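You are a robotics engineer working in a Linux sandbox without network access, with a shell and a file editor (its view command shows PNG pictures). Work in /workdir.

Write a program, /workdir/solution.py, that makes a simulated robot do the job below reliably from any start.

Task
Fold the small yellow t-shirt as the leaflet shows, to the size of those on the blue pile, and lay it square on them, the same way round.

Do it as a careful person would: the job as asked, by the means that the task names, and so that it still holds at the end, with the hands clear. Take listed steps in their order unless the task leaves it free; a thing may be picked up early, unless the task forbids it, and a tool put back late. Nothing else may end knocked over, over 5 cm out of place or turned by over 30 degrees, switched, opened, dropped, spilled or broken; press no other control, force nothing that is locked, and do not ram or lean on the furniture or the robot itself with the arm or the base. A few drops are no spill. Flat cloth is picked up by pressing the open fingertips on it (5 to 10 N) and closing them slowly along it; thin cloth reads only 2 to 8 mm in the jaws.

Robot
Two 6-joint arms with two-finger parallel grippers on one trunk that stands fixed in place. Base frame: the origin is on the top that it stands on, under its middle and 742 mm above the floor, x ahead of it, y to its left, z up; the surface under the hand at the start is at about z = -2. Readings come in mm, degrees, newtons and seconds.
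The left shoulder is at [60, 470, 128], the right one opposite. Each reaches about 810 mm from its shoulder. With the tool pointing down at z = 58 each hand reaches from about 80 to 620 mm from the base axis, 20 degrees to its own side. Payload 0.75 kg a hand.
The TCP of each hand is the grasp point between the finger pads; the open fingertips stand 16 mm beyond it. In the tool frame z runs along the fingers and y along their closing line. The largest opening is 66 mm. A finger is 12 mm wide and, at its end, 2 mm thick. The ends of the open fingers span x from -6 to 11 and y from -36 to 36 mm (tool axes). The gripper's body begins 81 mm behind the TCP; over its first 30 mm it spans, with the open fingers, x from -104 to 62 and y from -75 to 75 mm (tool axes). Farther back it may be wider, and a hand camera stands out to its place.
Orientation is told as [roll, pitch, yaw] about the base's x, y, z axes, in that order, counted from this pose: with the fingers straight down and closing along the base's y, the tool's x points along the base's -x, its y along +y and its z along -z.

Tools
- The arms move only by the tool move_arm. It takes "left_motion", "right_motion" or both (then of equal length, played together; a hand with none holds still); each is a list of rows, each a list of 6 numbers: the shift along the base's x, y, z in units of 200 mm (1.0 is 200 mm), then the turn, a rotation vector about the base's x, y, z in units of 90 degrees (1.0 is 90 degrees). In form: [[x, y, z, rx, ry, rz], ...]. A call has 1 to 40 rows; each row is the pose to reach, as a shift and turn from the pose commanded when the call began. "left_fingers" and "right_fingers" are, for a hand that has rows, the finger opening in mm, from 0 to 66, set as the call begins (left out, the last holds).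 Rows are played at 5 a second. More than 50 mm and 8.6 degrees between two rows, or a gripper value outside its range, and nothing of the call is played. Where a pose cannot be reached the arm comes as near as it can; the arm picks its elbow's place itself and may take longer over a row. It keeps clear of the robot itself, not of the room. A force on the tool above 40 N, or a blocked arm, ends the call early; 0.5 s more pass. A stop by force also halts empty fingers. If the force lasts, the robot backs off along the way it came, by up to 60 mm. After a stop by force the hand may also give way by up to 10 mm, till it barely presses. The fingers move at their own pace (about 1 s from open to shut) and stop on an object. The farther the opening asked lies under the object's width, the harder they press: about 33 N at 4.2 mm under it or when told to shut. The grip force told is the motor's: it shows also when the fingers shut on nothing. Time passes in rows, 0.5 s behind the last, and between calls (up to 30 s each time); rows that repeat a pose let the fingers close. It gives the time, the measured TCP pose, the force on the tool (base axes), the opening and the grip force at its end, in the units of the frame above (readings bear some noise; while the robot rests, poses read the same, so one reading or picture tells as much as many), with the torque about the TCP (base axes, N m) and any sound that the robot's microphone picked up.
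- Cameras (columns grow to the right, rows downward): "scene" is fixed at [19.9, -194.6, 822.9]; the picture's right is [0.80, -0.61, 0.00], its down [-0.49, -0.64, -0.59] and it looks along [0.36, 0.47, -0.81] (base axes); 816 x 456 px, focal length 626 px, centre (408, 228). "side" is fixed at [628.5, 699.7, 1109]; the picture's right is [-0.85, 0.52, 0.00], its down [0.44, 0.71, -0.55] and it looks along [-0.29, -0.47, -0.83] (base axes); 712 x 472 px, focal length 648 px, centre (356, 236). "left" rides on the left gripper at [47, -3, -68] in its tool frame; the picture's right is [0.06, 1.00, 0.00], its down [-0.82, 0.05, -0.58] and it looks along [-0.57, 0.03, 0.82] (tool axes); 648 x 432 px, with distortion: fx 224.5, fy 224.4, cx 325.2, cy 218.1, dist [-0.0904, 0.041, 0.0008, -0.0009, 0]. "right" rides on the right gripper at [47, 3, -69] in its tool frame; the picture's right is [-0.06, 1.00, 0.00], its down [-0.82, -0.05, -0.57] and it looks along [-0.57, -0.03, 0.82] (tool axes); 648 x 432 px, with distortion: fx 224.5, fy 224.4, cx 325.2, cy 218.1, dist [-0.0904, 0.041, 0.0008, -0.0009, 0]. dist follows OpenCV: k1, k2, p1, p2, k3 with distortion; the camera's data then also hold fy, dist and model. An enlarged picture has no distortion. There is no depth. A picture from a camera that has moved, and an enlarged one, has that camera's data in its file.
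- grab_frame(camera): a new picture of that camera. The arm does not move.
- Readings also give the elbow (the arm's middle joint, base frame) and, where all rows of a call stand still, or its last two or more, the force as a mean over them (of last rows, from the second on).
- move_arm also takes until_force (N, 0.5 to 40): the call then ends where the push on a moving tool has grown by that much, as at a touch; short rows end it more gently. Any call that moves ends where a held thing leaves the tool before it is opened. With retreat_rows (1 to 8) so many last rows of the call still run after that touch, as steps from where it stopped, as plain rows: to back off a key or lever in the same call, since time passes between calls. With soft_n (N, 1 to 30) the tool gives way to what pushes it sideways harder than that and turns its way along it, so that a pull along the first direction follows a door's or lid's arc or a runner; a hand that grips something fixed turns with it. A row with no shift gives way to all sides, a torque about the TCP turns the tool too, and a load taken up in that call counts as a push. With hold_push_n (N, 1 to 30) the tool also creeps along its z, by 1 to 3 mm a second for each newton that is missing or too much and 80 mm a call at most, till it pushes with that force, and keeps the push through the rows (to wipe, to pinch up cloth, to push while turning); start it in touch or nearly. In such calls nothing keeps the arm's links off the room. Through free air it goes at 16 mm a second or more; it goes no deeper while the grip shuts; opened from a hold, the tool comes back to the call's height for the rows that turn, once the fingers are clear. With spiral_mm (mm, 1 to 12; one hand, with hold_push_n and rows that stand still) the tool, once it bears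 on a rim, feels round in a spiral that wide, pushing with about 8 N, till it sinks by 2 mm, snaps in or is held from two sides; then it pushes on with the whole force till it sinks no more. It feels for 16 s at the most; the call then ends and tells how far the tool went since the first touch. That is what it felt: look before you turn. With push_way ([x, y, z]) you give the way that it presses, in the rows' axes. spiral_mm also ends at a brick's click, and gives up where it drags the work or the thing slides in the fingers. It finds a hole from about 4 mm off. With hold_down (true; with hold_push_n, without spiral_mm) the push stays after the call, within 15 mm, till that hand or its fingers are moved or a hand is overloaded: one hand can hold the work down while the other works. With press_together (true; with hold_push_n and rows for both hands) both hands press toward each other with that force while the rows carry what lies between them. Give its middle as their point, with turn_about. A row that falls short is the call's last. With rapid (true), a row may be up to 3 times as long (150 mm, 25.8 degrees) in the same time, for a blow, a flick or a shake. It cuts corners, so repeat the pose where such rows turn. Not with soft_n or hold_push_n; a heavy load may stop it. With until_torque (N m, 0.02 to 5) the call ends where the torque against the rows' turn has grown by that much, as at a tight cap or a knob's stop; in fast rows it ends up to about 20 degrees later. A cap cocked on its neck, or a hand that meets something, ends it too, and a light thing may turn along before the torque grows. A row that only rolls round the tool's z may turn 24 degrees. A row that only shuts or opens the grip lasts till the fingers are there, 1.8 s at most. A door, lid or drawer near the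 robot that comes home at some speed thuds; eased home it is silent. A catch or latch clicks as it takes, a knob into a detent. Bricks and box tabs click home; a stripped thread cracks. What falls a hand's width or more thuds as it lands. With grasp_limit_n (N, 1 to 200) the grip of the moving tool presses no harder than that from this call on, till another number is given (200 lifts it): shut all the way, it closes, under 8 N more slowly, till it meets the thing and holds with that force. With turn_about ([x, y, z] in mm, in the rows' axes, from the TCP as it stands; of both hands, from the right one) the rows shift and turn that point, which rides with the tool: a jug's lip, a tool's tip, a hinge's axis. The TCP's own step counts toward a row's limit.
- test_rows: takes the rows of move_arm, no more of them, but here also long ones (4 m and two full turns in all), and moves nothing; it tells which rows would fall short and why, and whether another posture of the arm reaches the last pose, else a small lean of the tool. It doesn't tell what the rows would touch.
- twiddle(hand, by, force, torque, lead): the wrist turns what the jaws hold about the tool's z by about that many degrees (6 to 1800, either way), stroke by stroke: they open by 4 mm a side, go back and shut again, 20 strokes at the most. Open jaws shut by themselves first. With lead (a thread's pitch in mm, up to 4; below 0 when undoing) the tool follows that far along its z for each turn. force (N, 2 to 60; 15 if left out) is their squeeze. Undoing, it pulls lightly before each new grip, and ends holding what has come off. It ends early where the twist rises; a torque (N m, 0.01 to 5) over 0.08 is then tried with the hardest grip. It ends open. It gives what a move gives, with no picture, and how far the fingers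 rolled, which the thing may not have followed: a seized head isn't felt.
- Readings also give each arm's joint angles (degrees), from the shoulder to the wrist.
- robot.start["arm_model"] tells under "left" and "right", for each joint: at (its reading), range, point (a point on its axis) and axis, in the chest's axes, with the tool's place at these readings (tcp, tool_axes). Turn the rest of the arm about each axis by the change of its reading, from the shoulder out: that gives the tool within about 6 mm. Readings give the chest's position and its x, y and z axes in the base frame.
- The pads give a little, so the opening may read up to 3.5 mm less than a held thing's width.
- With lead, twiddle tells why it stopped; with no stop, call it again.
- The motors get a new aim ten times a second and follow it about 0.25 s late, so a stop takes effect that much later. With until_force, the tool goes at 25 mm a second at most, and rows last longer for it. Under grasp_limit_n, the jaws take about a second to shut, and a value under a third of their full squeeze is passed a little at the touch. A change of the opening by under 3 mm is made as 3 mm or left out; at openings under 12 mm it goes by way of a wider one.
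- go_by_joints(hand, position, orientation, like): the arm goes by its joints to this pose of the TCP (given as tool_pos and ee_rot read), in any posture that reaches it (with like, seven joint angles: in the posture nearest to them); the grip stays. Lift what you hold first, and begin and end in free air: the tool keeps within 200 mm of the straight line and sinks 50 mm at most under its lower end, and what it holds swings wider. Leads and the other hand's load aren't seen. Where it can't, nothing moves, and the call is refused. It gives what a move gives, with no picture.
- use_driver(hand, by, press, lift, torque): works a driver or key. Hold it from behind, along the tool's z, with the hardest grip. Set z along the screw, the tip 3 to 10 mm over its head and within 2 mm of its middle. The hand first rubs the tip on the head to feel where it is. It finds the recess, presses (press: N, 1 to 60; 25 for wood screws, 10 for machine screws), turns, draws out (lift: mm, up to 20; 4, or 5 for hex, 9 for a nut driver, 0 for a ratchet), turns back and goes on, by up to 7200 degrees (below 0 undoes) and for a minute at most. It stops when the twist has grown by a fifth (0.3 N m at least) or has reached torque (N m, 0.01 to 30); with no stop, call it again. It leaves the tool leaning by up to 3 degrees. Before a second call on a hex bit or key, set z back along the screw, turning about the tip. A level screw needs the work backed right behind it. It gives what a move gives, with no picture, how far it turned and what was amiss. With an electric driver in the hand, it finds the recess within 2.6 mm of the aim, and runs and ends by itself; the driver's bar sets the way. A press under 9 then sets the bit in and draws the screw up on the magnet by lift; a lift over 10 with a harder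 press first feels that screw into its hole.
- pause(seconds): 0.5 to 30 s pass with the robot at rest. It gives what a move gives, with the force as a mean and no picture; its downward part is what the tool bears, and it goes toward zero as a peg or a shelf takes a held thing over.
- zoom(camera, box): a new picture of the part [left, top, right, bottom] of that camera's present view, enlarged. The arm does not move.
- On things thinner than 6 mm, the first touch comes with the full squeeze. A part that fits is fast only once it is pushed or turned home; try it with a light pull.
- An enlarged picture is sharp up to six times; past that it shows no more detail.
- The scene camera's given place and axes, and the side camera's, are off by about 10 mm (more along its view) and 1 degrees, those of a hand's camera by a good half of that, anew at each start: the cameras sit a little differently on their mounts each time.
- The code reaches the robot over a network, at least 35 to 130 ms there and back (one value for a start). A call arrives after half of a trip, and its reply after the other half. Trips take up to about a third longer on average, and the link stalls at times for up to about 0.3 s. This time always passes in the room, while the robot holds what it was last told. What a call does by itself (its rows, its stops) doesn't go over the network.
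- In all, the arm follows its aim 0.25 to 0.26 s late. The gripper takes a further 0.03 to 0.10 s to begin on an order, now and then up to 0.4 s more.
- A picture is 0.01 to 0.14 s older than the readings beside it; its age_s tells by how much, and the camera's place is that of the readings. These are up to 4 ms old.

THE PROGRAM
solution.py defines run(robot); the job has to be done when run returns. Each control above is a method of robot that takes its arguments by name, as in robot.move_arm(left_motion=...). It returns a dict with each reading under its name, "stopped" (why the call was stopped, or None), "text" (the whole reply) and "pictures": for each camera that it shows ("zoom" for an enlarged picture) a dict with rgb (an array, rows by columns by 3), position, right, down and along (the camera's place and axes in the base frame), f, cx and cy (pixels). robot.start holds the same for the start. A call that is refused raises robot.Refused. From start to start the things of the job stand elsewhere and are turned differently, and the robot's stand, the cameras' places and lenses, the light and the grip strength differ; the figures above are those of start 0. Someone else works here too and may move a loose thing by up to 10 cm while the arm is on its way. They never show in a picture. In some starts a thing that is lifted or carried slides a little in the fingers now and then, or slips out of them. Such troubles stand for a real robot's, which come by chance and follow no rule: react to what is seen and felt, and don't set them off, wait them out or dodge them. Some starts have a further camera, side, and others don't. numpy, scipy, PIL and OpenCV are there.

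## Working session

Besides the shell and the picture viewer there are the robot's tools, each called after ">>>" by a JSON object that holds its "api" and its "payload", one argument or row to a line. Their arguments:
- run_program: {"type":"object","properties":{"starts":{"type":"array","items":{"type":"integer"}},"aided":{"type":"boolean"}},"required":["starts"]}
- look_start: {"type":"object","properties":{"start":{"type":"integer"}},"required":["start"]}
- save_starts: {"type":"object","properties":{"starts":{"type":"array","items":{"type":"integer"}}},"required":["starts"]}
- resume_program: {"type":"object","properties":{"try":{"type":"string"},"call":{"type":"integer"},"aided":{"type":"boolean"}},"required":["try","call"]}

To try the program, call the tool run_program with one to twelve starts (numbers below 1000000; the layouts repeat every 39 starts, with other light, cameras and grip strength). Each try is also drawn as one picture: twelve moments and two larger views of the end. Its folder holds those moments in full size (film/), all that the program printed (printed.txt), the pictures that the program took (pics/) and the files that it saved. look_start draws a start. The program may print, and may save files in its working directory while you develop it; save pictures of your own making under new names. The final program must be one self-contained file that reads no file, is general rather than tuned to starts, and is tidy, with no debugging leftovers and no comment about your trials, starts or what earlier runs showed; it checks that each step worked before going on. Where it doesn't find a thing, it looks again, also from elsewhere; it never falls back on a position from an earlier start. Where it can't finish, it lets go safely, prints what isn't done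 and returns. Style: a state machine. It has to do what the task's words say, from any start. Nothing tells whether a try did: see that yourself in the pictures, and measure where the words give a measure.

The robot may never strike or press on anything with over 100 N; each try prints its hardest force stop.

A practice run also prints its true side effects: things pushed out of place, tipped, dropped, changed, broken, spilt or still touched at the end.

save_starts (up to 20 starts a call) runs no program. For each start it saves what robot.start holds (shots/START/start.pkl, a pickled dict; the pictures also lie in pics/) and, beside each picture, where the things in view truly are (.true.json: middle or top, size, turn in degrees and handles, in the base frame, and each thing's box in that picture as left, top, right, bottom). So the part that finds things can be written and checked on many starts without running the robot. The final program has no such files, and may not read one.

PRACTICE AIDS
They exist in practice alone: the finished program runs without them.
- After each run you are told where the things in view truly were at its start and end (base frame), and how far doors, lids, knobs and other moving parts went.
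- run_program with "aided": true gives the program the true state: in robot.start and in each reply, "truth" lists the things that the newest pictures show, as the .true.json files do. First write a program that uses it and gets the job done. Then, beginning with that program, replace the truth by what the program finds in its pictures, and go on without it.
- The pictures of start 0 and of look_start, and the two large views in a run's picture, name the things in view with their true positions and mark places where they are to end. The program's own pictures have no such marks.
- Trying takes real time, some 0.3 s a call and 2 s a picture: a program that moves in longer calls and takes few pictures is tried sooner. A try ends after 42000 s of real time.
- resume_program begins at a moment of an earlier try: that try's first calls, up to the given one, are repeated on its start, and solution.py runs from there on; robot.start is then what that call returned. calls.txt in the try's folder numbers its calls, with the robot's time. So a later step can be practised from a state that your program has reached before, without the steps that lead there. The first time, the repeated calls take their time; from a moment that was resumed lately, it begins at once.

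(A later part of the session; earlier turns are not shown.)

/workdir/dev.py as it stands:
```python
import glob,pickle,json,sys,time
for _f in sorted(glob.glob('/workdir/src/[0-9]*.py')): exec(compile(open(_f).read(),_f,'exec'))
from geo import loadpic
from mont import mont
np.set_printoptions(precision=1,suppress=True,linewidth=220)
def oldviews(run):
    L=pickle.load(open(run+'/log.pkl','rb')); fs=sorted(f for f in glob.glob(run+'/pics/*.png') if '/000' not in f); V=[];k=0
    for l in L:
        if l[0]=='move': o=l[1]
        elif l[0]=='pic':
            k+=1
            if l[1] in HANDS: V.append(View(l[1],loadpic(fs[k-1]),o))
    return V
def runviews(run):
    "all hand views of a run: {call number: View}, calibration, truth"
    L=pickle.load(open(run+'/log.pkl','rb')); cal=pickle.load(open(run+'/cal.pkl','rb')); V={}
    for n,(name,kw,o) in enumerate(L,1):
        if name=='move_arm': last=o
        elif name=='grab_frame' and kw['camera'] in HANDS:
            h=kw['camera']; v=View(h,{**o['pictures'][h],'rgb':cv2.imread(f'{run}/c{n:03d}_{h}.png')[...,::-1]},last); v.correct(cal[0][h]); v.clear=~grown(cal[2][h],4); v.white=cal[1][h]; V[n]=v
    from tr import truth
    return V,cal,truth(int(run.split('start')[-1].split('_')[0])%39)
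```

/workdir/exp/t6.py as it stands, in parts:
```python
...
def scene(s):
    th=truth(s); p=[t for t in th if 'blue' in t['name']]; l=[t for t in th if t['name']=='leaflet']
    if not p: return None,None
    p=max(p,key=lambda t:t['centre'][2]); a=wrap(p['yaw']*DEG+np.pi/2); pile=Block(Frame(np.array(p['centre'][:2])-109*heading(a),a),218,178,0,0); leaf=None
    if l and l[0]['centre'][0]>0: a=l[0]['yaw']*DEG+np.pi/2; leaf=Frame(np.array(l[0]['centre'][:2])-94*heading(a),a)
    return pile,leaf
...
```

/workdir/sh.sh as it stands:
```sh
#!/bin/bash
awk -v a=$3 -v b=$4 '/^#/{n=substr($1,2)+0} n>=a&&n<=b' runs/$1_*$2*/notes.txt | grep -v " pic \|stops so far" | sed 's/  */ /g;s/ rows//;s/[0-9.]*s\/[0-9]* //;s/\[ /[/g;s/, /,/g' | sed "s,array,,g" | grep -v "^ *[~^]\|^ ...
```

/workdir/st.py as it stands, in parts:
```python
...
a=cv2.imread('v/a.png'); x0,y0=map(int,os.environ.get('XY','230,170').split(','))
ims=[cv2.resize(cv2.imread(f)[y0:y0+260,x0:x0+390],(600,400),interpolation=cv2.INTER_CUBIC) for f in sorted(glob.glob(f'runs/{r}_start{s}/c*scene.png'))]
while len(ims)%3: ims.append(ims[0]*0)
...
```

View /workdir/v/a.png

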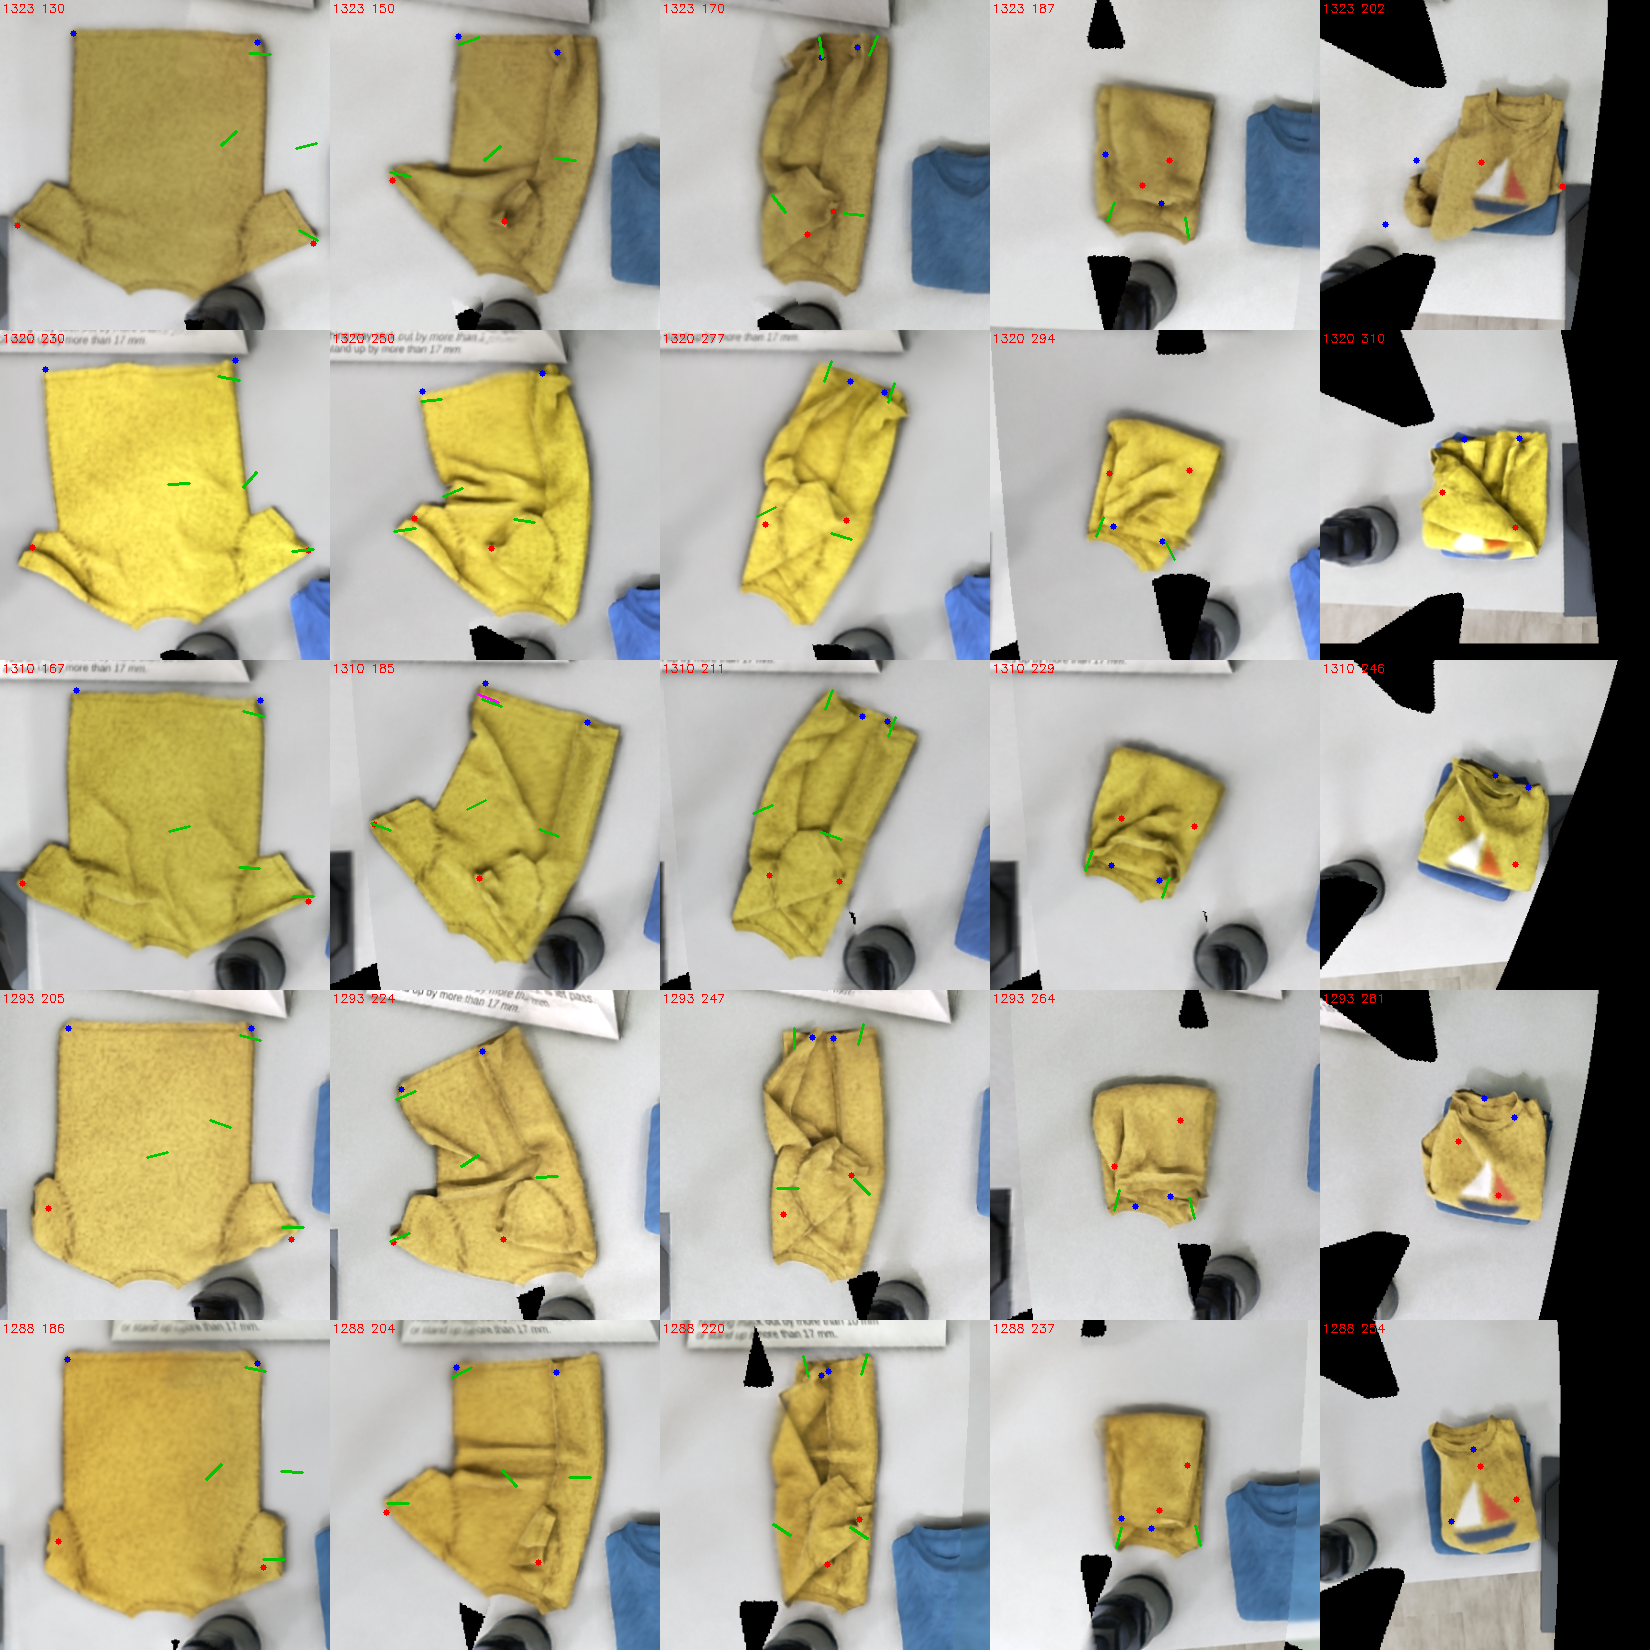

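```bash
cd /workdir && ls runs | sed 's/_start.*//' | uniq -c | tr '\n' ' '; echo; cat exp/r1.py exp/r2.py exp/r3.py exp/r4.py | cut -c1-220; for v in 014 016 017 018; do echo == $v; grep -n -A1 "def .*\(carry\|flip\|turn_\|half\|hem\|pile\)" src_$v/80_job.py | cut -c1-170; done
```

```text
      1 003       8 004      12 005      12 006      12 007       2 008       6 009      12 010       1 011       1 012       1 013      12 014       1 015      12 016       1 017       1 018       1 019      12 020 
import re as _re
class Dev(Job):
    def restore(s,run,call):
        d='/workdir/runs/'+run; cal=_pk.load(open(d+'/cal.pkl','rb')); s.arms.errors,s.hands.white,s.hands.fingers=cal[:3]
        t=[l for l in open(d+'/notes.txt') if l.startswith('places')][-1].replace('np.float64','').replace('None','0 0 0'); x=[float(v) for v in _re.findall(r'-?\d+\.?\d*',t)]
        flat=Frame(x[8:10],x[10]*DEG); s.hands.level=dict(left=x[12],right=x[13]); s.planner.table=(x[12]+x[13])/2
        s.pile=Block(Frame(np.array(x[14:16])-x[17]/2*heading(x[16]*DEG),x[16]*DEG),*x[17:21]); s.pile_top=x[21]; s.planner.things['pile']=pile_box(s.pile,s.planner.table,s.pile_top+5)
        s.set_leaflet(Frame(x[22:24],x[24]*DEG) if x[22] else None); s.places={'flat':[Place(flat,1,0)]}
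        X,Y=np.clip(flat.place((210,0)),[200,-110],[280,110])
        for h in HANDS:
            p,A=s.arms.command[h]; s.arms.command[h]=p+6*UP,A
    def arc(s,h,a,crease,yaw,allow=10,z1=14,n=6,lean=.4,hf=.85):
        u,v=crease.local(a); R=-u; e=R-allow
        return [s.on_cloth(h,Grasp(a,yaw),1,lean*crease.along)]+[Stop(at_height(crease.place(((u+e)/2-(e-u)/2*np.cos(t),v)),s.hands.level[h]+z1*t/np.pi+hf*R*np.sin(t)),yaw,1,False,lean*crease.along*np.cos(t)) for t in np
    def snap(s):
        for c in('scene','side'):
            if c in s.cams: s.robot.grab_frame(camera=c)
    def fold(s,P,crease,opening=30,yaw=0,**k):
        H=s.hands; W={h:s.arc(h,p,crease,crease.angle+np.pi/2+yaw,**k) for h,p in P.items()}; Q=s.pinch(H.plan_anew(W,opening)[0],opening)
        W={h:s.arc(h,H.tips(h)[:2],crease,crease.angle+np.pi/2+yaw,**k)[1:] for h in P}; Q=H.plan_on(W); n=len(W[list(P)[0]])//2
        H.go({h:q[:n] for h,q in Q.items()},step=35); s.snap(); H.go({h:q[n:] for h,q in Q.items()},step=35)
        H.settle({h:w[-1].point for h,w in W.items()}); s.snap(); H.let_go(W,22)
    def run(s):
        t=s.robot.start['time']; note(_os.getcwd(),t); s.cams=['scene']; H=s.hands
        run={'1050':150,'1020':131,'1031':81}; r=[k for k in run if k in _os.getcwd()][0]; s.restore('010_start'+r,run[r])
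        c=s.look(); fr=find_hem(c)[0]; sd={h:np.sign(fr.across[1])*SIDE[h] for h in HANDS}; F=89
        cr=lambda g:Frame(fr.place((0,g*F)),fr.angle-g*np.pi/2)
        def edge(u,g):
            R=fr.local(s.sight.cloth.rim); R=R[(abs(R[:,0]-u)<6)&(R[:,1]*g>0)]; return fr.place((u,g*(abs(R[:,1]).max()-8)))
        def cuff(g):
            R=fr.local(s.sight.cloth.rim)*[1,g]; R=R[(R[:,0]>190)&(R[:,0]<390)&(R[:,1]>0)]; d=heading(105*DEG); e=R[R@d>(R@d).max()-20]; return fr.place((e.mean(0)-9*d)*[1,g])
        L,R=sd['left'],sd['right']
        if r=='1050':
            s.fold({'left':edge(22,R),'right':cuff(R)},cr(R)); s.look()
            s.fold({'left':fr.place((235,L*143))},cr(L)); s.look()
        if r=='1020':
            s.fold({'left':edge(30,R),'right':fr.place((340,R*147))},cr(R)); s.look()
            s.fold({'left':fr.place((290,L*150))},cr(L),allow=0); s.look()
        if r=='1031':
            s.fold({'right':edge(190,R)},cr(R),hf=1.); s.look()
            s.fold({'left':edge(215,L)},cr(L),opening=66,yaw=np.pi/2); s.look()

class Par(Job):
    SIDE_FOLD=Fold(34,.9,6,16); HEM_FOLD=Fold(32,.75,14,28); SHORTER=0; TILT=.3; CARRY_OPENING=56; CARRY_INSET=17; TOUCH=5; SINK=5
    HEM_INSET=11; HEM_SLANT=np.pi/4; HEM_LEAN=.4
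    def snap(s):
        s.robot.grab_frame(camera='scene'); [s.hands.view(h) for h in HANDS]; s.robot.shirt()
    def blk(s,name,b,ref=None):
        note('BLOCK',name,b.frame.origin if ref is None else ref.local(b.frame.origin),round(wrap(b.frame.angle-(ref.angle if ref else 0))/DEG,1),np.array(b[1:]))
    def fold_hem(s):
        try: return Job.fold_hem(s)
        finally: s.blk('strip',s.strip)
    def slide(s,p,f,g):
        note('NOTE slide',f.origin,round(f.angle/DEG),'to',g.origin,round(g.angle/DEG)); Job.slide(s,p,f,g)
    def check_pile(s):
        s.blk('packet',s.packet)
        try: n=Job.check_pile(s)
        finally: s.show(s.sight.image)
        s.blk('laid',s.packet,s.pile.frame); s.blk('pile',s.pile); return n
import re as _re
def restore(s,run):
    d='/workdir/runs/'+run; cal=_pk.load(open(d+'/cal.pkl','rb')); s.arms.errors,s.hands.white,s.hands.fingers=cal[:3]
    t=[l for l in open(d+'/notes.txt') if l.startswith('places')][-1].replace('np.float64','').replace('None','0 0 0'); x=[float(v) for v in _re.findall(r'-?\d+\.?\d*',t[t.index('level'):])]
    s.hands.level=dict(left=x[0],right=x[1]); s.planner.table=(x[0]+x[1])/2
    s.pile=Block(Frame(np.array(x[2:4])-x[5]/2*heading(x[4]*DEG),x[4]*DEG),*x[5:9]); s.pile_top=x[9]; s.planner.things['pile']=pile_box(s.pile,s.planner.table,s.pile_top+5)
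    s.set_leaflet(Frame(x[10:12],x[12]*DEG) if x[10] else None); s.far_edge=600 if x[10] else 440; s.choose_places()
    for h in HANDS:
        p,A=s.arms.command[h]; s.arms.command[h]=p+6*UP,A
class Dev(Par):
    def run(s):
        if _os.path.exists('/tmp/fakeflag') and '/tmp/f_' in _os.getcwd(): return Job.run(s)
        restore(s,'010_start%d'%START); s.hem=find_hem(s.look())[0]; st=s.fold_side
        while st!=s.finish: note('NOTE',st.__name__); st=st()
class Dev(Par):
    def run(s):
        if '/tmp/f_' in _os.getcwd(): return Job.run(s)
        restore(s,'016_start%d'%START); s.hem=find_hem(s.look())[0]; st=s.fold_side
        while st!=s.finish: note('NOTE',st.__name__); st=st()
class Dev(Par):
    def again(s):
        s.hem,l=find_hem(s.look()); note('NOTE like',l,s.hem.local(s.sight.cloth.rim).max(0),s.hem.local(s.sight.cloth.rim).min(0),s.lies_flat())
    def run(s):
        if '/tmp/f_' in _os.getcwd(): return Job.run(s)
        restore(s,'016_start%d'%START); s.again()
        s.smooth_yoke(); s.again()
        s.spread_by_sleeves(); s.again(); s.WIPE_YAW=np.pi/2; s.WIPE_OPENING=20
        s.smooth_yoke(); s.again()
== 014
119:    def look_at_pile(self):
120-        for _ in range(3):
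--
132:    def view_of_pile(self):
133-        middle = at_height(self.pile.frame.place((self.pile.length / 2, 0)), self.pile_top)
--
385:    def lay_by_hem(self):
386-        """Hangs the shirt from the hem's corners and lays it flat, face down.
--
504:    def fold_hem(self):
505-        self.undone = "the hem is not folded up"
--
513:    def carry_stops(self, packet, grips, ridge):
514-        """Stops that pinch the folded end at these places across it, hang the packet up and lay it on the pile."""
--
535:    def carry_to_pile(self):
536-        """Hangs the packet from its folded end and lays it on the pile the other side up."""
--
557:    def check_pile(self):
558-        views = [self.view_of_pile()]
== 016
116:    def look_at_pile(self):
117-        for _ in range(3):
--
129:    def view_of_pile(self):
130-        middle = at_height(self.pile.frame.place((self.pile.length / 2, 0)), self.pile_top)
--
354:    def turn_over(self):
355-        """Takes the sleeve next to the pile over to the other side, which turns the shirt face down."""
--
409:    def lay_by_hem(self):
410-        """Hangs the shirt from the hem's corners and lays it flat, the same side up."""
--
502:    def fold_hem(self):
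503-        self.undone = "the hem is not folded up"
--
518:    def carry_stops(self, packet, grips, across):
519-        """Stops that take all layers at the shoulders, hang the packet up and lay it on the pile the other side up."""
--
541:    def carry_to_pile(self):
542-        """Hangs the packet from its collar end, which keeps its folds shut, and lays it on the pile."""
--
567:    def check_pile(self):
568-        views = [self.view_of_pile()]
== 017
116:    def look_at_pile(self):
117-        for _ in range(3):
--
129:    def view_of_pile(self):
130-        middle = at_height(self.pile.frame.place((self.pile.length / 2, 0)), self.pile_top)
--
355:    def turn_over(self):
356-        """Takes the sleeve next to the pile over to the other side, which turns the shirt face down."""
--
413:    def lay_by_hem(self):
414-        """Hangs the shirt from the hem's corners and lays it flat, the same side up."""
--
506:    def fold_hem(self):
507-        self.undone = "the hem is not folded up"
--
522:    def carry_stops(self, packet, grips, across):
523-        """Stops that take all layers at the shoulders, hang the packet up and lay it on the pile the other side up."""
--
545:    def carry_to_pile(self):
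546-        """Hangs the packet from its collar end, which keeps its folds shut, and lays it on the pile."""
--
571:    def check_pile(self):
572-        views = [self.view_of_pile()]
== 018
116:    def look_at_pile(self):
117-        for _ in range(3):
--
129:    def view_of_pile(self):
130-        middle = at_height(self.pile.frame.place((self.pile.length / 2, 0)), self.pile_top)
--
355:    def turn_over(self):
356-        """Takes the sleeve next to the pile over to the other side, which turns the shirt face down."""
--
413:    def lay_by_hem(self):
414-        """Hangs the shirt from the hem's corners and lays it flat, the same side up."""
--
506:    def fold_hem(self):
507-        self.undone = "the hem is not folded up"
--
522:    def carry_stops(self, packet, hang):
523-        """Stops that take the packet by its sides, this far from its fold, turn it over and lay it on the pile."""
--
549:    def carry_to_pile(self):
550-        """Hangs the packet from its collar end, which keeps its folds shut, and lays it on the pile."""
--
572:    def check_pile(self):
573-        views = [self.view_of_pile()]
```

```bash
cd /workdir && ls -d runs/01[1-9]* | tr '\n' ' '; cat > /tmp/m.py <<'E'
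import os,cv2,numpy as np,glob
rows=[]
for d in ['011','012','013','015','017','018','019']:
    r=glob.glob(f'runs/{d}_*')[0]; s=r.split('start')[-1].split('_')[0]
    fs=sorted(glob.glob(r+'/o*.pkl'))[-5:]
    os.system(f'G=1 T=1 W=500 O=/tmp/r.png python3 crop.py {d} 5 280 {s}/'+','.join(str(int(f[-7:-4])) for f in fs)); a=cv2.imread('/tmp/r.png'); cv2.putText(a,d,(2,40),0,.8,(255,0,0),2); rows.append(a)
cv2.imwrite('v/a.png',np.vstack(rows))
E
python3 /tmp/m.py
```

```text
runs/011_start1050 runs/012_start1020 runs/013_start1031 runs/014_start1170 runs/014_start1171 runs/014_start1173 runs/014_start1174 runs/014_start1175 runs/014_start1176 runs/014_start1177 runs/014_start1181 runs/014_start1182 runs/014_start1187 runs/014_start1193 runs/014_start1207 runs/015_start1050 runs/016_start1210 runs/016_start1211 runs/016_start1212 runs/016_start1213 runs/016_start1215 runs/016_start1216 runs/016_start1221 runs/016_start1222 runs/016_start1224 runs/016_start1227 runs/016_start1229 runs/016_start1233 runs/017_start1229 runs/018_start1229 runs/019_start1229 Traceback (most recent call last):
  File "/workdir/crop.py", line 22, in <module>
    e=pickle.load(open(os.path.dirname(g)+'/cal.pkl','rb'))[0][h]; p,A=forward(h,inverse(h,*read_pose(o,h))+e[:6]); q=np.int_(G.pixel([p+17*A[:,1],p-17*A[:,1]])).tolist()
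                  ~~~~^^^^^^^^^^^^^^^^^^^^^^^^^^^^^^^^^^^^
FileNotFoundError: [Errno 2] No such file or directory: 'runs/011_start1050/cal.pkl'
[ WARN:0@0.548] global loadsave.cpp:275 findDecoder imread_('/tmp/r.png'): can't open/read file: check file path/integrity
Traceback (most recent call last):
  File "/workdir/crop.py", line 22, in <module>
    e=pickle.load(open(os.path.dirname(g)+'/cal.pkl','rb'))[0][h]; p,A=forward(h,inverse(h,*read_pose(o,h))+e[:6]); q=np.int_(G.pixel([p+17*A[:,1],p-17*A[:,1]])).tolist()
                  ~~~~^^^^^^^^^^^^^^^^^^^^^^^^^^^^^^^^^^^^
FileNotFoundError: [Errno 2] No such file or directory: 'runs/012_start1020/cal.pkl'
[ WARN:0@1.083] global loadsave.cpp:275 findDecoder imread_('/tmp/r.png'): can't open/read file: check file path/integrity
Traceback (most recent call last):
  File "/workdir/crop.py", line 22, in <module>
    e=pickle.load(open(os.path.dirname(g)+'/cal.pkl','rb'))[0][h]; p,A=forward(h,inverse(h,*read_pose(o,h))+e[:6]); q=np.int_(G.pixel([p+17*A[:,1],p-17*A[:,1]])).tolist()
                  ~~~~^^^^^^^^^^^^^^^^^^^^^^^^^^^^^^^^^^^^
FileNotFoundError: [Errno 2] No such file or directory: 'runs/013_start1031/cal.pkl'
[ WARN:0@1.618] global loadsave.cpp:275 findDecoder imread_('/tmp/r.png'): can't open/read file: check file path/integrity
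Traceback (most recent call last):
  File "/tmp/m.py", line 7, in <module>
    cv2.imwrite('v/a.png',np.vstack(rows))
                          ~~~~~~~~~^^^^^^
ValueError: all the input arrays must have same number of dimensions, but the array at index 0 has 2 dimension(s) and the array at index 3 has 3 dimension(s)
```

View /workdir/v/a.png

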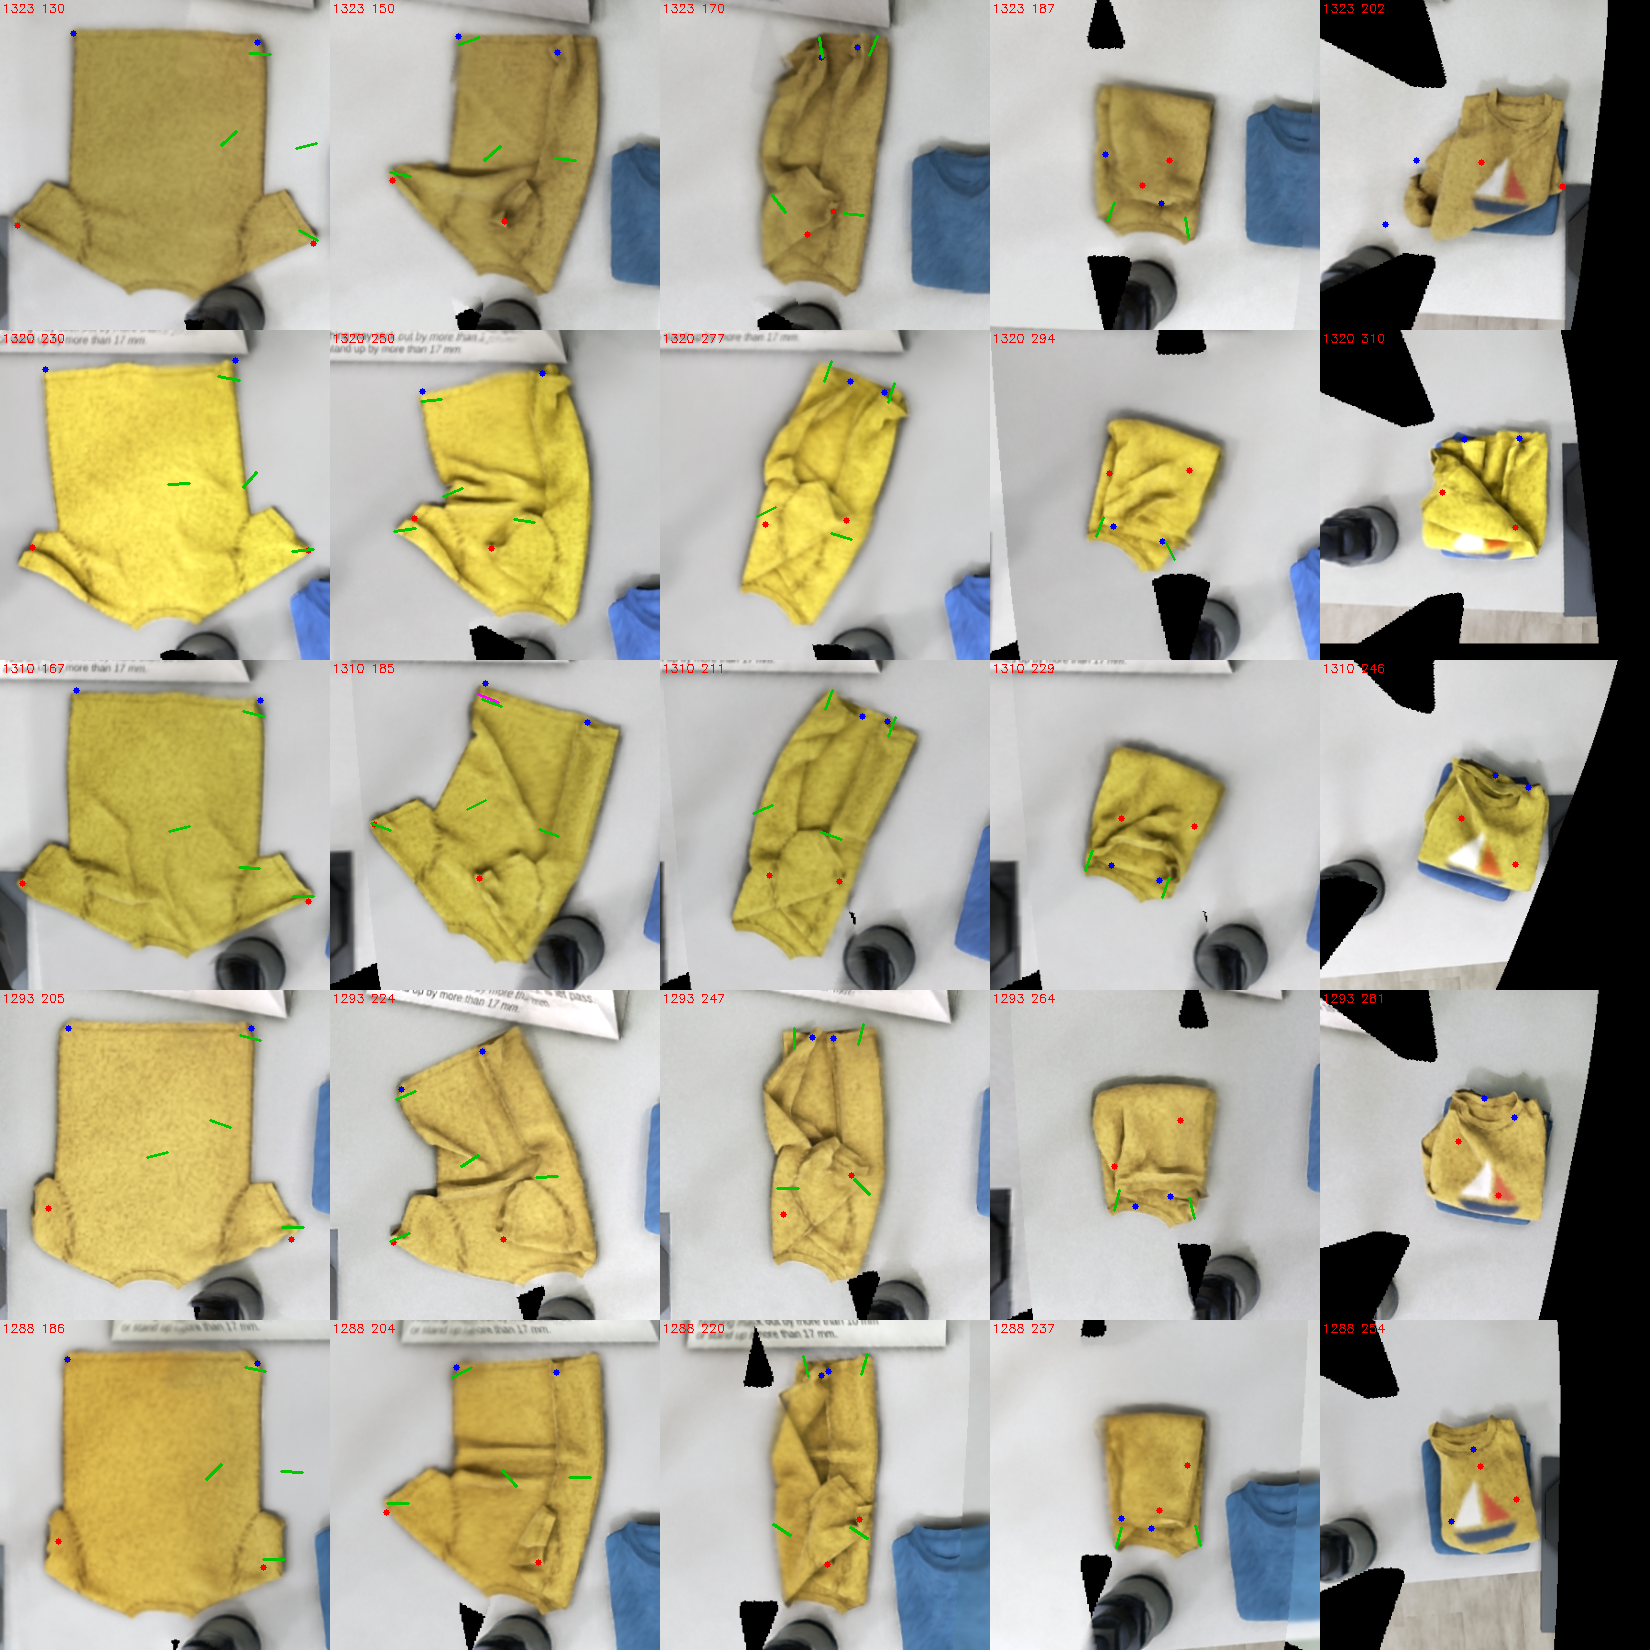

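```bash
cd /workdir && cat > /tmp/m.py <<'E'
import os,cv2,numpy as np,glob
rows=[]
for d,s in [('015','1050'),('017','1229'),('018','1229'),('019','1229'),('020','1310'),('020','1293')]:
    r=glob.glob(f'runs/{d}_*{s}')[0]
    fs=sorted(glob.glob(r+'/o*.pkl'))[-3:]
    os.system(f'T=1 W=470 O=/tmp/r.png python3 crop.py {d} 3 260 {s}/'+','.join(str(int(f[-7:-4])) for f in fs)); a=cv2.imread('/tmp/r.png'); cv2.putText(a,d,(2,40),0,.8,(255,0,0),2)
    sc=[cv2.resize(cv2.imread(f)[130:456,230:670],(351,260)) for f in sorted(glob.glob(r+'/c*scene.png'))[-3:]]
    while len(sc)<3: sc.append(np.zeros((260,351,3),np.uint8))
    rows.append(np.hstack([a]+sc))
cv2.imwrite('v/a.png',np.vstack(rows))
E
python3 /tmp/m.py
```

```text
(no output)
```

View /workdir/v/a.png

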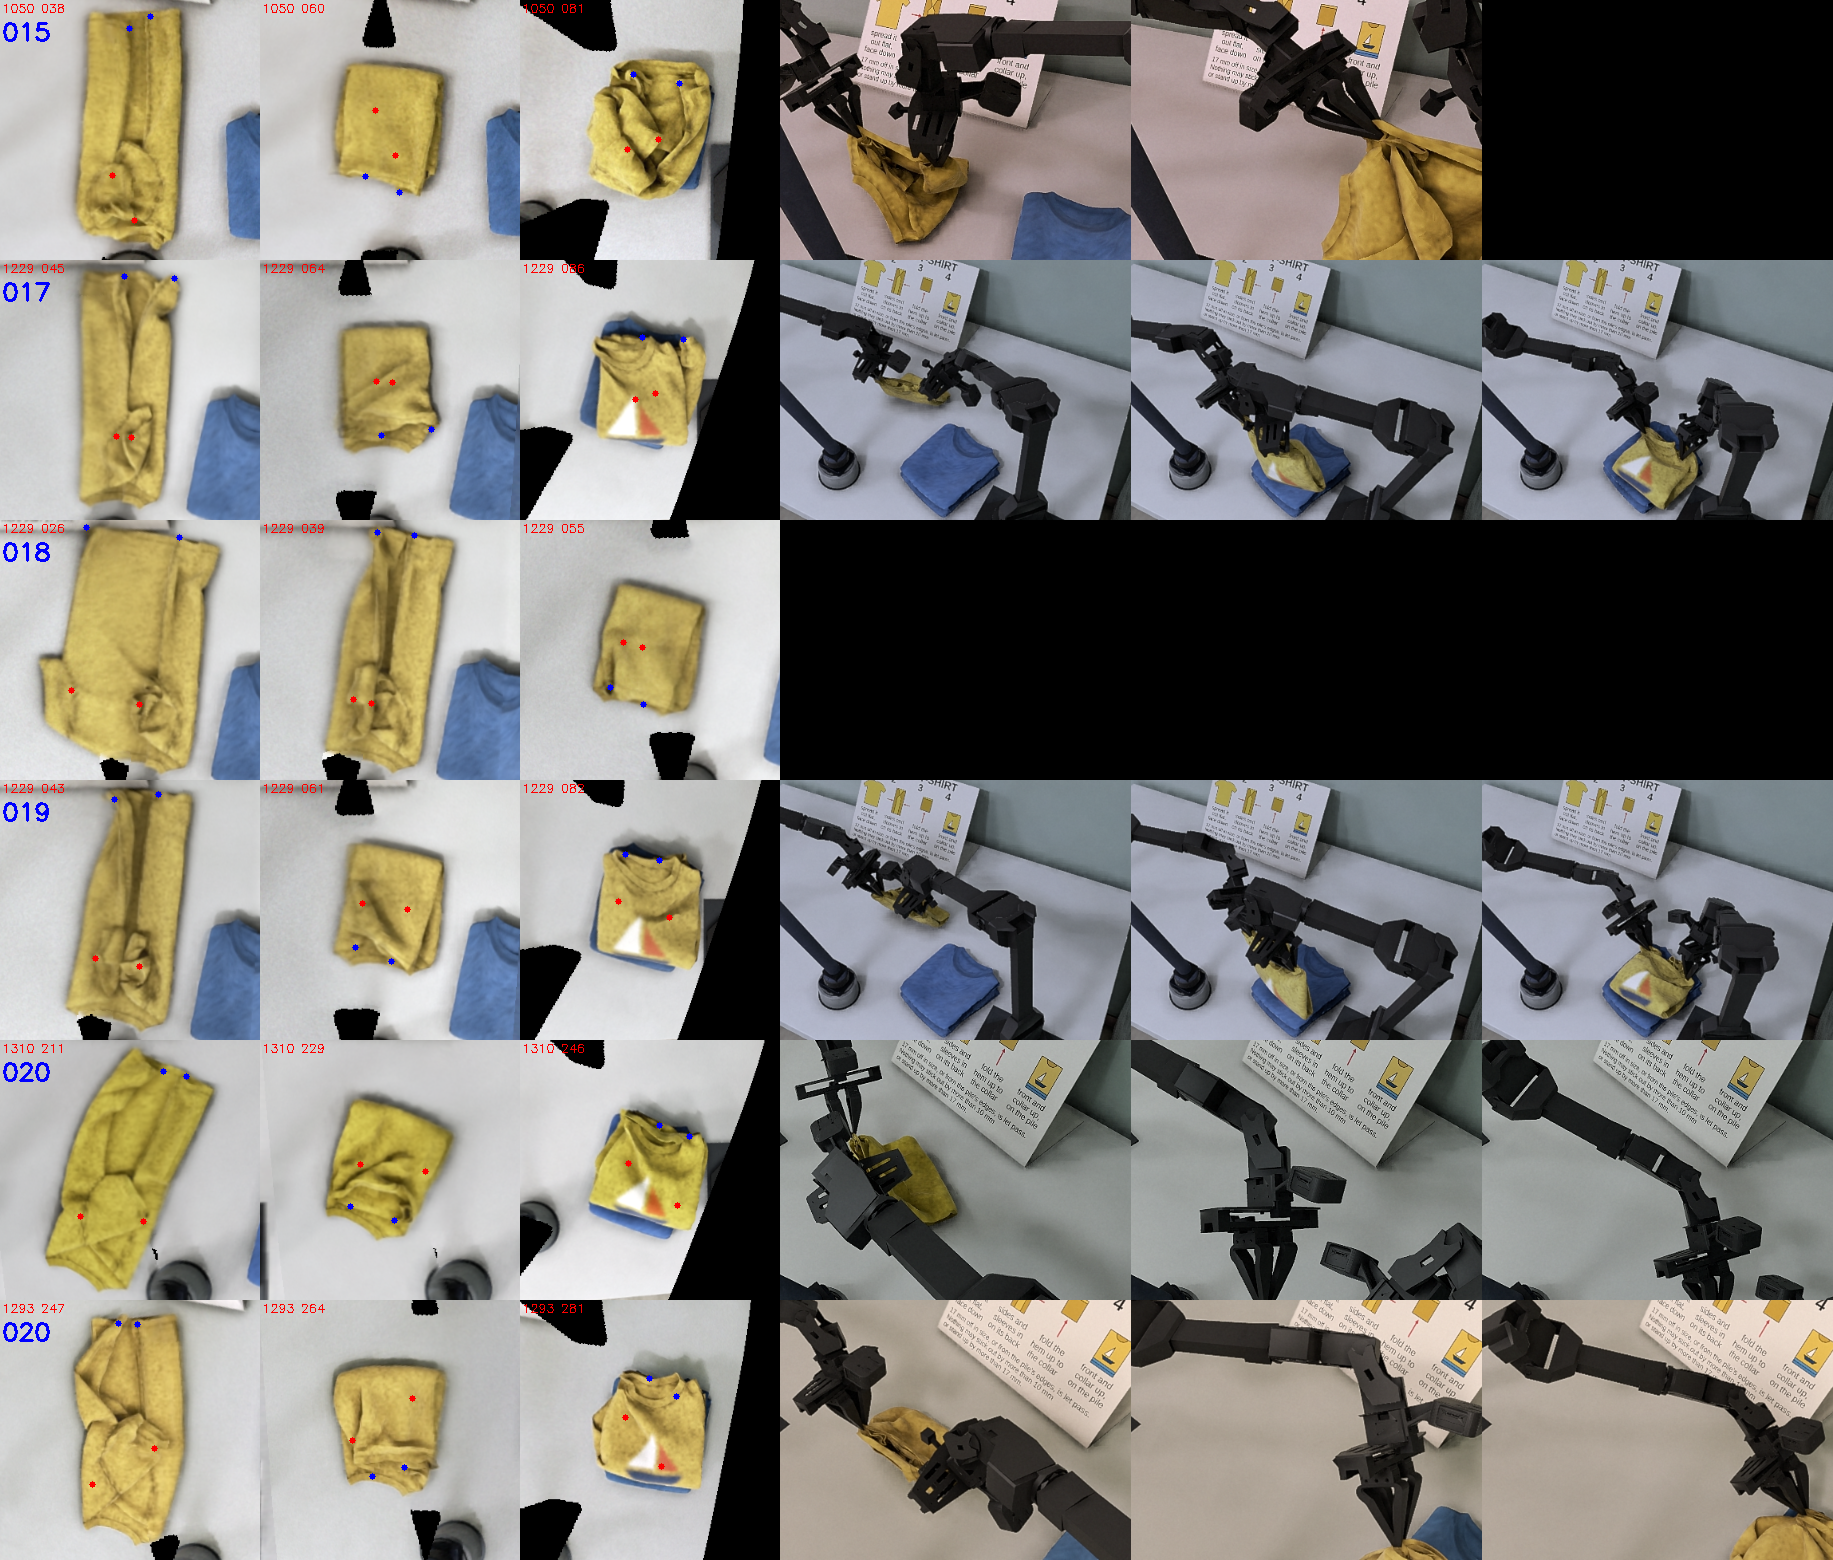

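```bash
cd /workdir && stat -c '%y %n' runs/01[123]*/log.pkl; ./sh.sh 020 1299 172 200 | head -40; echo; ./sh.sh 020 1295 66 86 | head -14; echo;  ./sh.sh 020 1287 148 156; for s in 1293 1310 1320 1287; do grep -B3 -A1 "force" runs/020_start$s/notes.txt | grep -v "pic\|truth" | grep -B2 -A1 "above\|over\| N" | cut -c1-230 | tail -4; done
```

```text
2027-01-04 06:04:46.024982842 +0000 runs/011_start1050/log.pkl
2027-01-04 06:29:36.861212817 +0000 runs/012_start1020/log.pkl
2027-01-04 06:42:24.522657820 +0000 runs/013_start1031/log.pkl
#172 4 l:[159 252 364] F[0.6 -1.6 3.2] w65.5/0 r:[167 -162 367] F[-0.9 -3. -4.3] w66.0/0 
 truth own [[442,293,1],[432,-14,12],[94,-56,18],[122,375,10]] neck [97.0,168.0,4.0] open 0.81 top 26.0 {}
ROUND 8 area 120651 like 0.95 len [399.5 217.4] print False -> spread_by_sleeves
#175 7 l:[132 353 126] F[0. 0.2 -1.8] w35.5/0 r:[105 -45 107] F[-0.6 -0.7 -1.7] w36.0/0 stopped in row 7 (left hand): the arm was blocked (a
TROUBLE spread_by_sleeves stopped in row 7 (left hand): the arm was blocked (arm near the robot's body); the commanded pose is now the measu
#176 1 l:[132 352 127] F[0.5 0.2 -2. ] w29.5/0 r:[106 -46 107] F[0.2 0.4 -1.7] w30.0/0 
#177 3 l:[133 349 189] F[-0.5 -0.5 -1.1] w29.5/0 r:[108 -44 172] F[0.1 -1.3 -2.4] w30.0/0 
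#178 3 l:[224 232 368] F[-2.6 2. -3.3] w65.5/0 r:[226 -145 368] F[-0.1 -0.3 -2. ] w66.0/0 
#181 3 l:[309 449 365] F[2.7 0.4 3.1] w65.5/0 r:[315 -379 382] F[3.2 0.1 3.1] w66.0/0 
 truth own [[442,293,1],[432,-14,12],[94,-56,18],[122,375,10]] neck [97.0,168.0,4.0] open 0.81 top 26.0 {}
ROUND 9 area 121295 like 0.95 len [401.6 218. ] print False -> spread_by_sleeves
#184 9 l:[144 361 123] F[-0.5 -0.1 -2.4] w35.5/0 r:[135 -60 114] F[-0.8 -1.8 -1.4] w36.0/0 stopped in row 9 (left hand): the arm was blocked
TROUBLE spread_by_sleeves stopped in row 9 (left hand): the arm was blocked (arm near the robot's body); the commanded pose is now the measu
#185 1 l:[145 360 124] F[-0.1 0.2 -1.9] w29.5/0 r:[136 -61 115] F[-0.6 -0.5 -2. ] w30.0/0 
#186 3 l:[146 357 185] F[-0.5 -0.2 -1.3] w29.5/0 r:[140 -58 181] F[-0.8 -0.8 -2.4] w30.0/0 
#187 3 l:[224 234 363] F[-2.2 1.6 -2.8] w65.5/0 r:[227 -152 371] F[0.1 -1.4 -2.2] w66.0/0 
#190 3 l:[307 450 364] F[2.7 1. 2.6] w65.5/0 r:[317 -378 376] F[2.2 0.7 3. ] w66.0/0 
 truth own [[442,293,1],[432,-14,12],[94,-56,18],[122,375,10]] neck [97.0,168.0,4.0] open 0.81 top 26.0 {}
ROUND 10 area 120588 like 0.94 len [402. 216.9] print False -> spread_by_sleeves
#193 9 l:[132 369 65] F[-0.2 -0.3 1.5] w35.5/0 r:[97 -44 52] F[1. 2. 0.6] w36.0/0 
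#194 4 l:[129 370 55] F[-0.2 -0.1 1.8] w35.5/0 r:[93 -39 31] F[-0.7 1.3 1.6] w36.0/0 
 !! left hand out of reach,approached as far as the arm can: row 1 (row 1: the arm would meet the robot's body; short by 11.0 mm and 0.0 deg
TROUBLE spread_by_sleeves the left hand did not get there 
#195 1 l:[129 369 55] F[-0.9 -1.4 2. ] w29.5/0 r:[93 -39 29] F[0.2 0.2 1.8] w30.0/0 
#196 3 l:[124 373 115] F[-0.2 0.7 -1.6] w29.5/0 r:[92 -47 75] F[0. -1.1 -1.8] w30.0/0 
#197 6 l:[218 236 364] F[-1.9 1.8 -3.6] w65.5/0 r:[224 -160 353] F[-1.1 -0.2 -2.9] w66.0/0 
#200 3 l:[309 460 361] F[2.9 -0.7 2.8] w65.5/0 r:[315 -382 372] F[3.6 1. 2.5] w66.0/0 

 truth own [[338,159,-2],[107,15,10],[452,76,3],[236,494,9]] neck [411.0,332.0,-2.0] open 0.62 top 31.0 {}
ROUND 3 area 89408 like 0.41 len [341.3 213.6] print True -> spread_by_ends
#68 13 l:[237 481 40] F[0.3 1. 2.2] w36.0/0 r:[424 71 20] F[1.3 0.4 1.1] w36.0/0 
#69 4 l:[242 481 3] F[-1.2 0.1 2.5] w36.0/0 r:[421 88 -18] F[-0.6 -2. 9.3] w36.0/0 
 !! left hand out of reach,approached as far as the arm can: row 4 (row 4: the arm would meet the robot's body; short by 4.0 mm and 0.0 degr
#70 1 l:[242 481 3] F[-0.1 -0.9 1.5] w36.0/0 
#71 1 l:[242 481 3] F[0.4 -0.7 1.6] w36.0/0 
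#72 1 l:[242 481 3] F[0.8 -0.5 1.6] w36.0/0 
#73 1 l:[242 481 3] F[0. -1.1 1.8] w36.0/0 
#74 1 l:[242 481 3] F[1.1 -0.1 2.8] w36.0/0 
#75 1 l:[242 481 3] F[0.1 0.4 1.3] w36.0/0 
#76 1 l:[242 481 3] F[0.4 -1. 2.3] w36.0/0 
#77 1 l:[242 481 3] F[0.4 -0.5 2.7] w36.0/0 
#78 1 l:[242 481 3] F[-0.7 0. 2.6] w36.0/0 

 truth own [[486,301,0],[400,15,9],[67,29,5],[214,451,11]] neck [177.0,219.0,0.0] open 0.77 top 24.0 {}
ROUND 7 area 113472 like 0.95 len [363.8 227.8] print False -> spread_by_sleeves
#150 10 l:[234 437 44] F[0.9 -0.3 1.6] w36.0/0 r:[68 38 43] F[0.8 2. 1. ] w36.0/0 
#151 4 l:[231 436 5] F[-0.5 0.4 1.7] w36.0/0 r:[71 41 -1] F[1.2 1.4 8. ] w35.6/0 
#152 1 l:[231 436 5] F[1. 1.1 2.3] w36.0/0 
#153 1 l:[231 436 5] F[0.3 0.8 2. ] w36.0/0 
#154 1 l:[231 436 5] F[0.9 0.8 2.6] w36.0/0 
#155 1 l:[231 436 5] F[-0.5 0.2 2.6] w36.0/0 
#156 1 l:[231 436 5] F[1. -0.3 2.2] w36.0/0 
#163 221.2s/1811 rows 1 l:[236 373   2] F[-2.6  0.6 14. ] w36.2/2 r:[130 -65  -1] F[-1.9 -2.1 11.9] w36.0/0 
#164 222.0s/1821 rows 1 l:[229 373   1] F[-1.7  1.1  9. ] w3.5/29 r:[131 -66  -1] F[-0.1  0.4  2. ] w2.9/29 stopped in row 1 (left hand): the force on the tool passed its limit a
   !! stops so far: 1, the hardest at 47 N
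#72 104.3s/530 rows 1 l:[539 237 350] F[-1.5  0.4 -1.8] w2.9/33 r:[ 412 -207  345] F[3.5 2.1 2.9] w2.8/33 
   !! stops so far: 1, the hardest at 52 N
#73 105.7s/541 rows 2 l:[540 237 350] F[ 0.8 -1.1  0.8] w2.9/33 r:[ 411 -207  346] F[ 1.2 -0.1  0. ] w2.8/33 stopped in row 2 (left hand): the force on the tool changed by as much
   !! stops so far: 1, the hardest at 52 N
#119 168.3s/1093 rows 1 l:[497 281 347] F[ 3.4 -1.2  3.6] w2.1/34 r:[ 533 -162  357] F[2.5 1.8 2.6] w1.3/33 
   !! stops so far: 1, the hardest at 54 N
#120 169.8s/1108 rows 2 l:[500 286 350] F[ 4.7 -1.8  3.1] w2.1/33 r:[ 535 -167  358] F[4.  2.1 2.8] w1.3/34 stopped in row 2 (right hand): the force on the tool changed by as muc
   !! stops so far: 1, the hardest at 54 N
#228 292.4s/2388 rows 15 l:[535 375 355] F[-3.9  1.3 -2.8] w4.3/28 r:[443  17 351] F[2.7 3.6 3.2] w3.1/28 
   !! stops so far: 1, the hardest at 48 N
#229 294.5s/2416 rows 5 l:[555 388 354] F[ 2.9 -2.1  2.3] w4.3/28 r:[450  -2 345] F[-1.9 -3.1 -4.1] w3.1/28 stopped in row 4 (right hand): the force on the tool changed by as muc
   !! stops so far: 1, the hardest at 48 N
```

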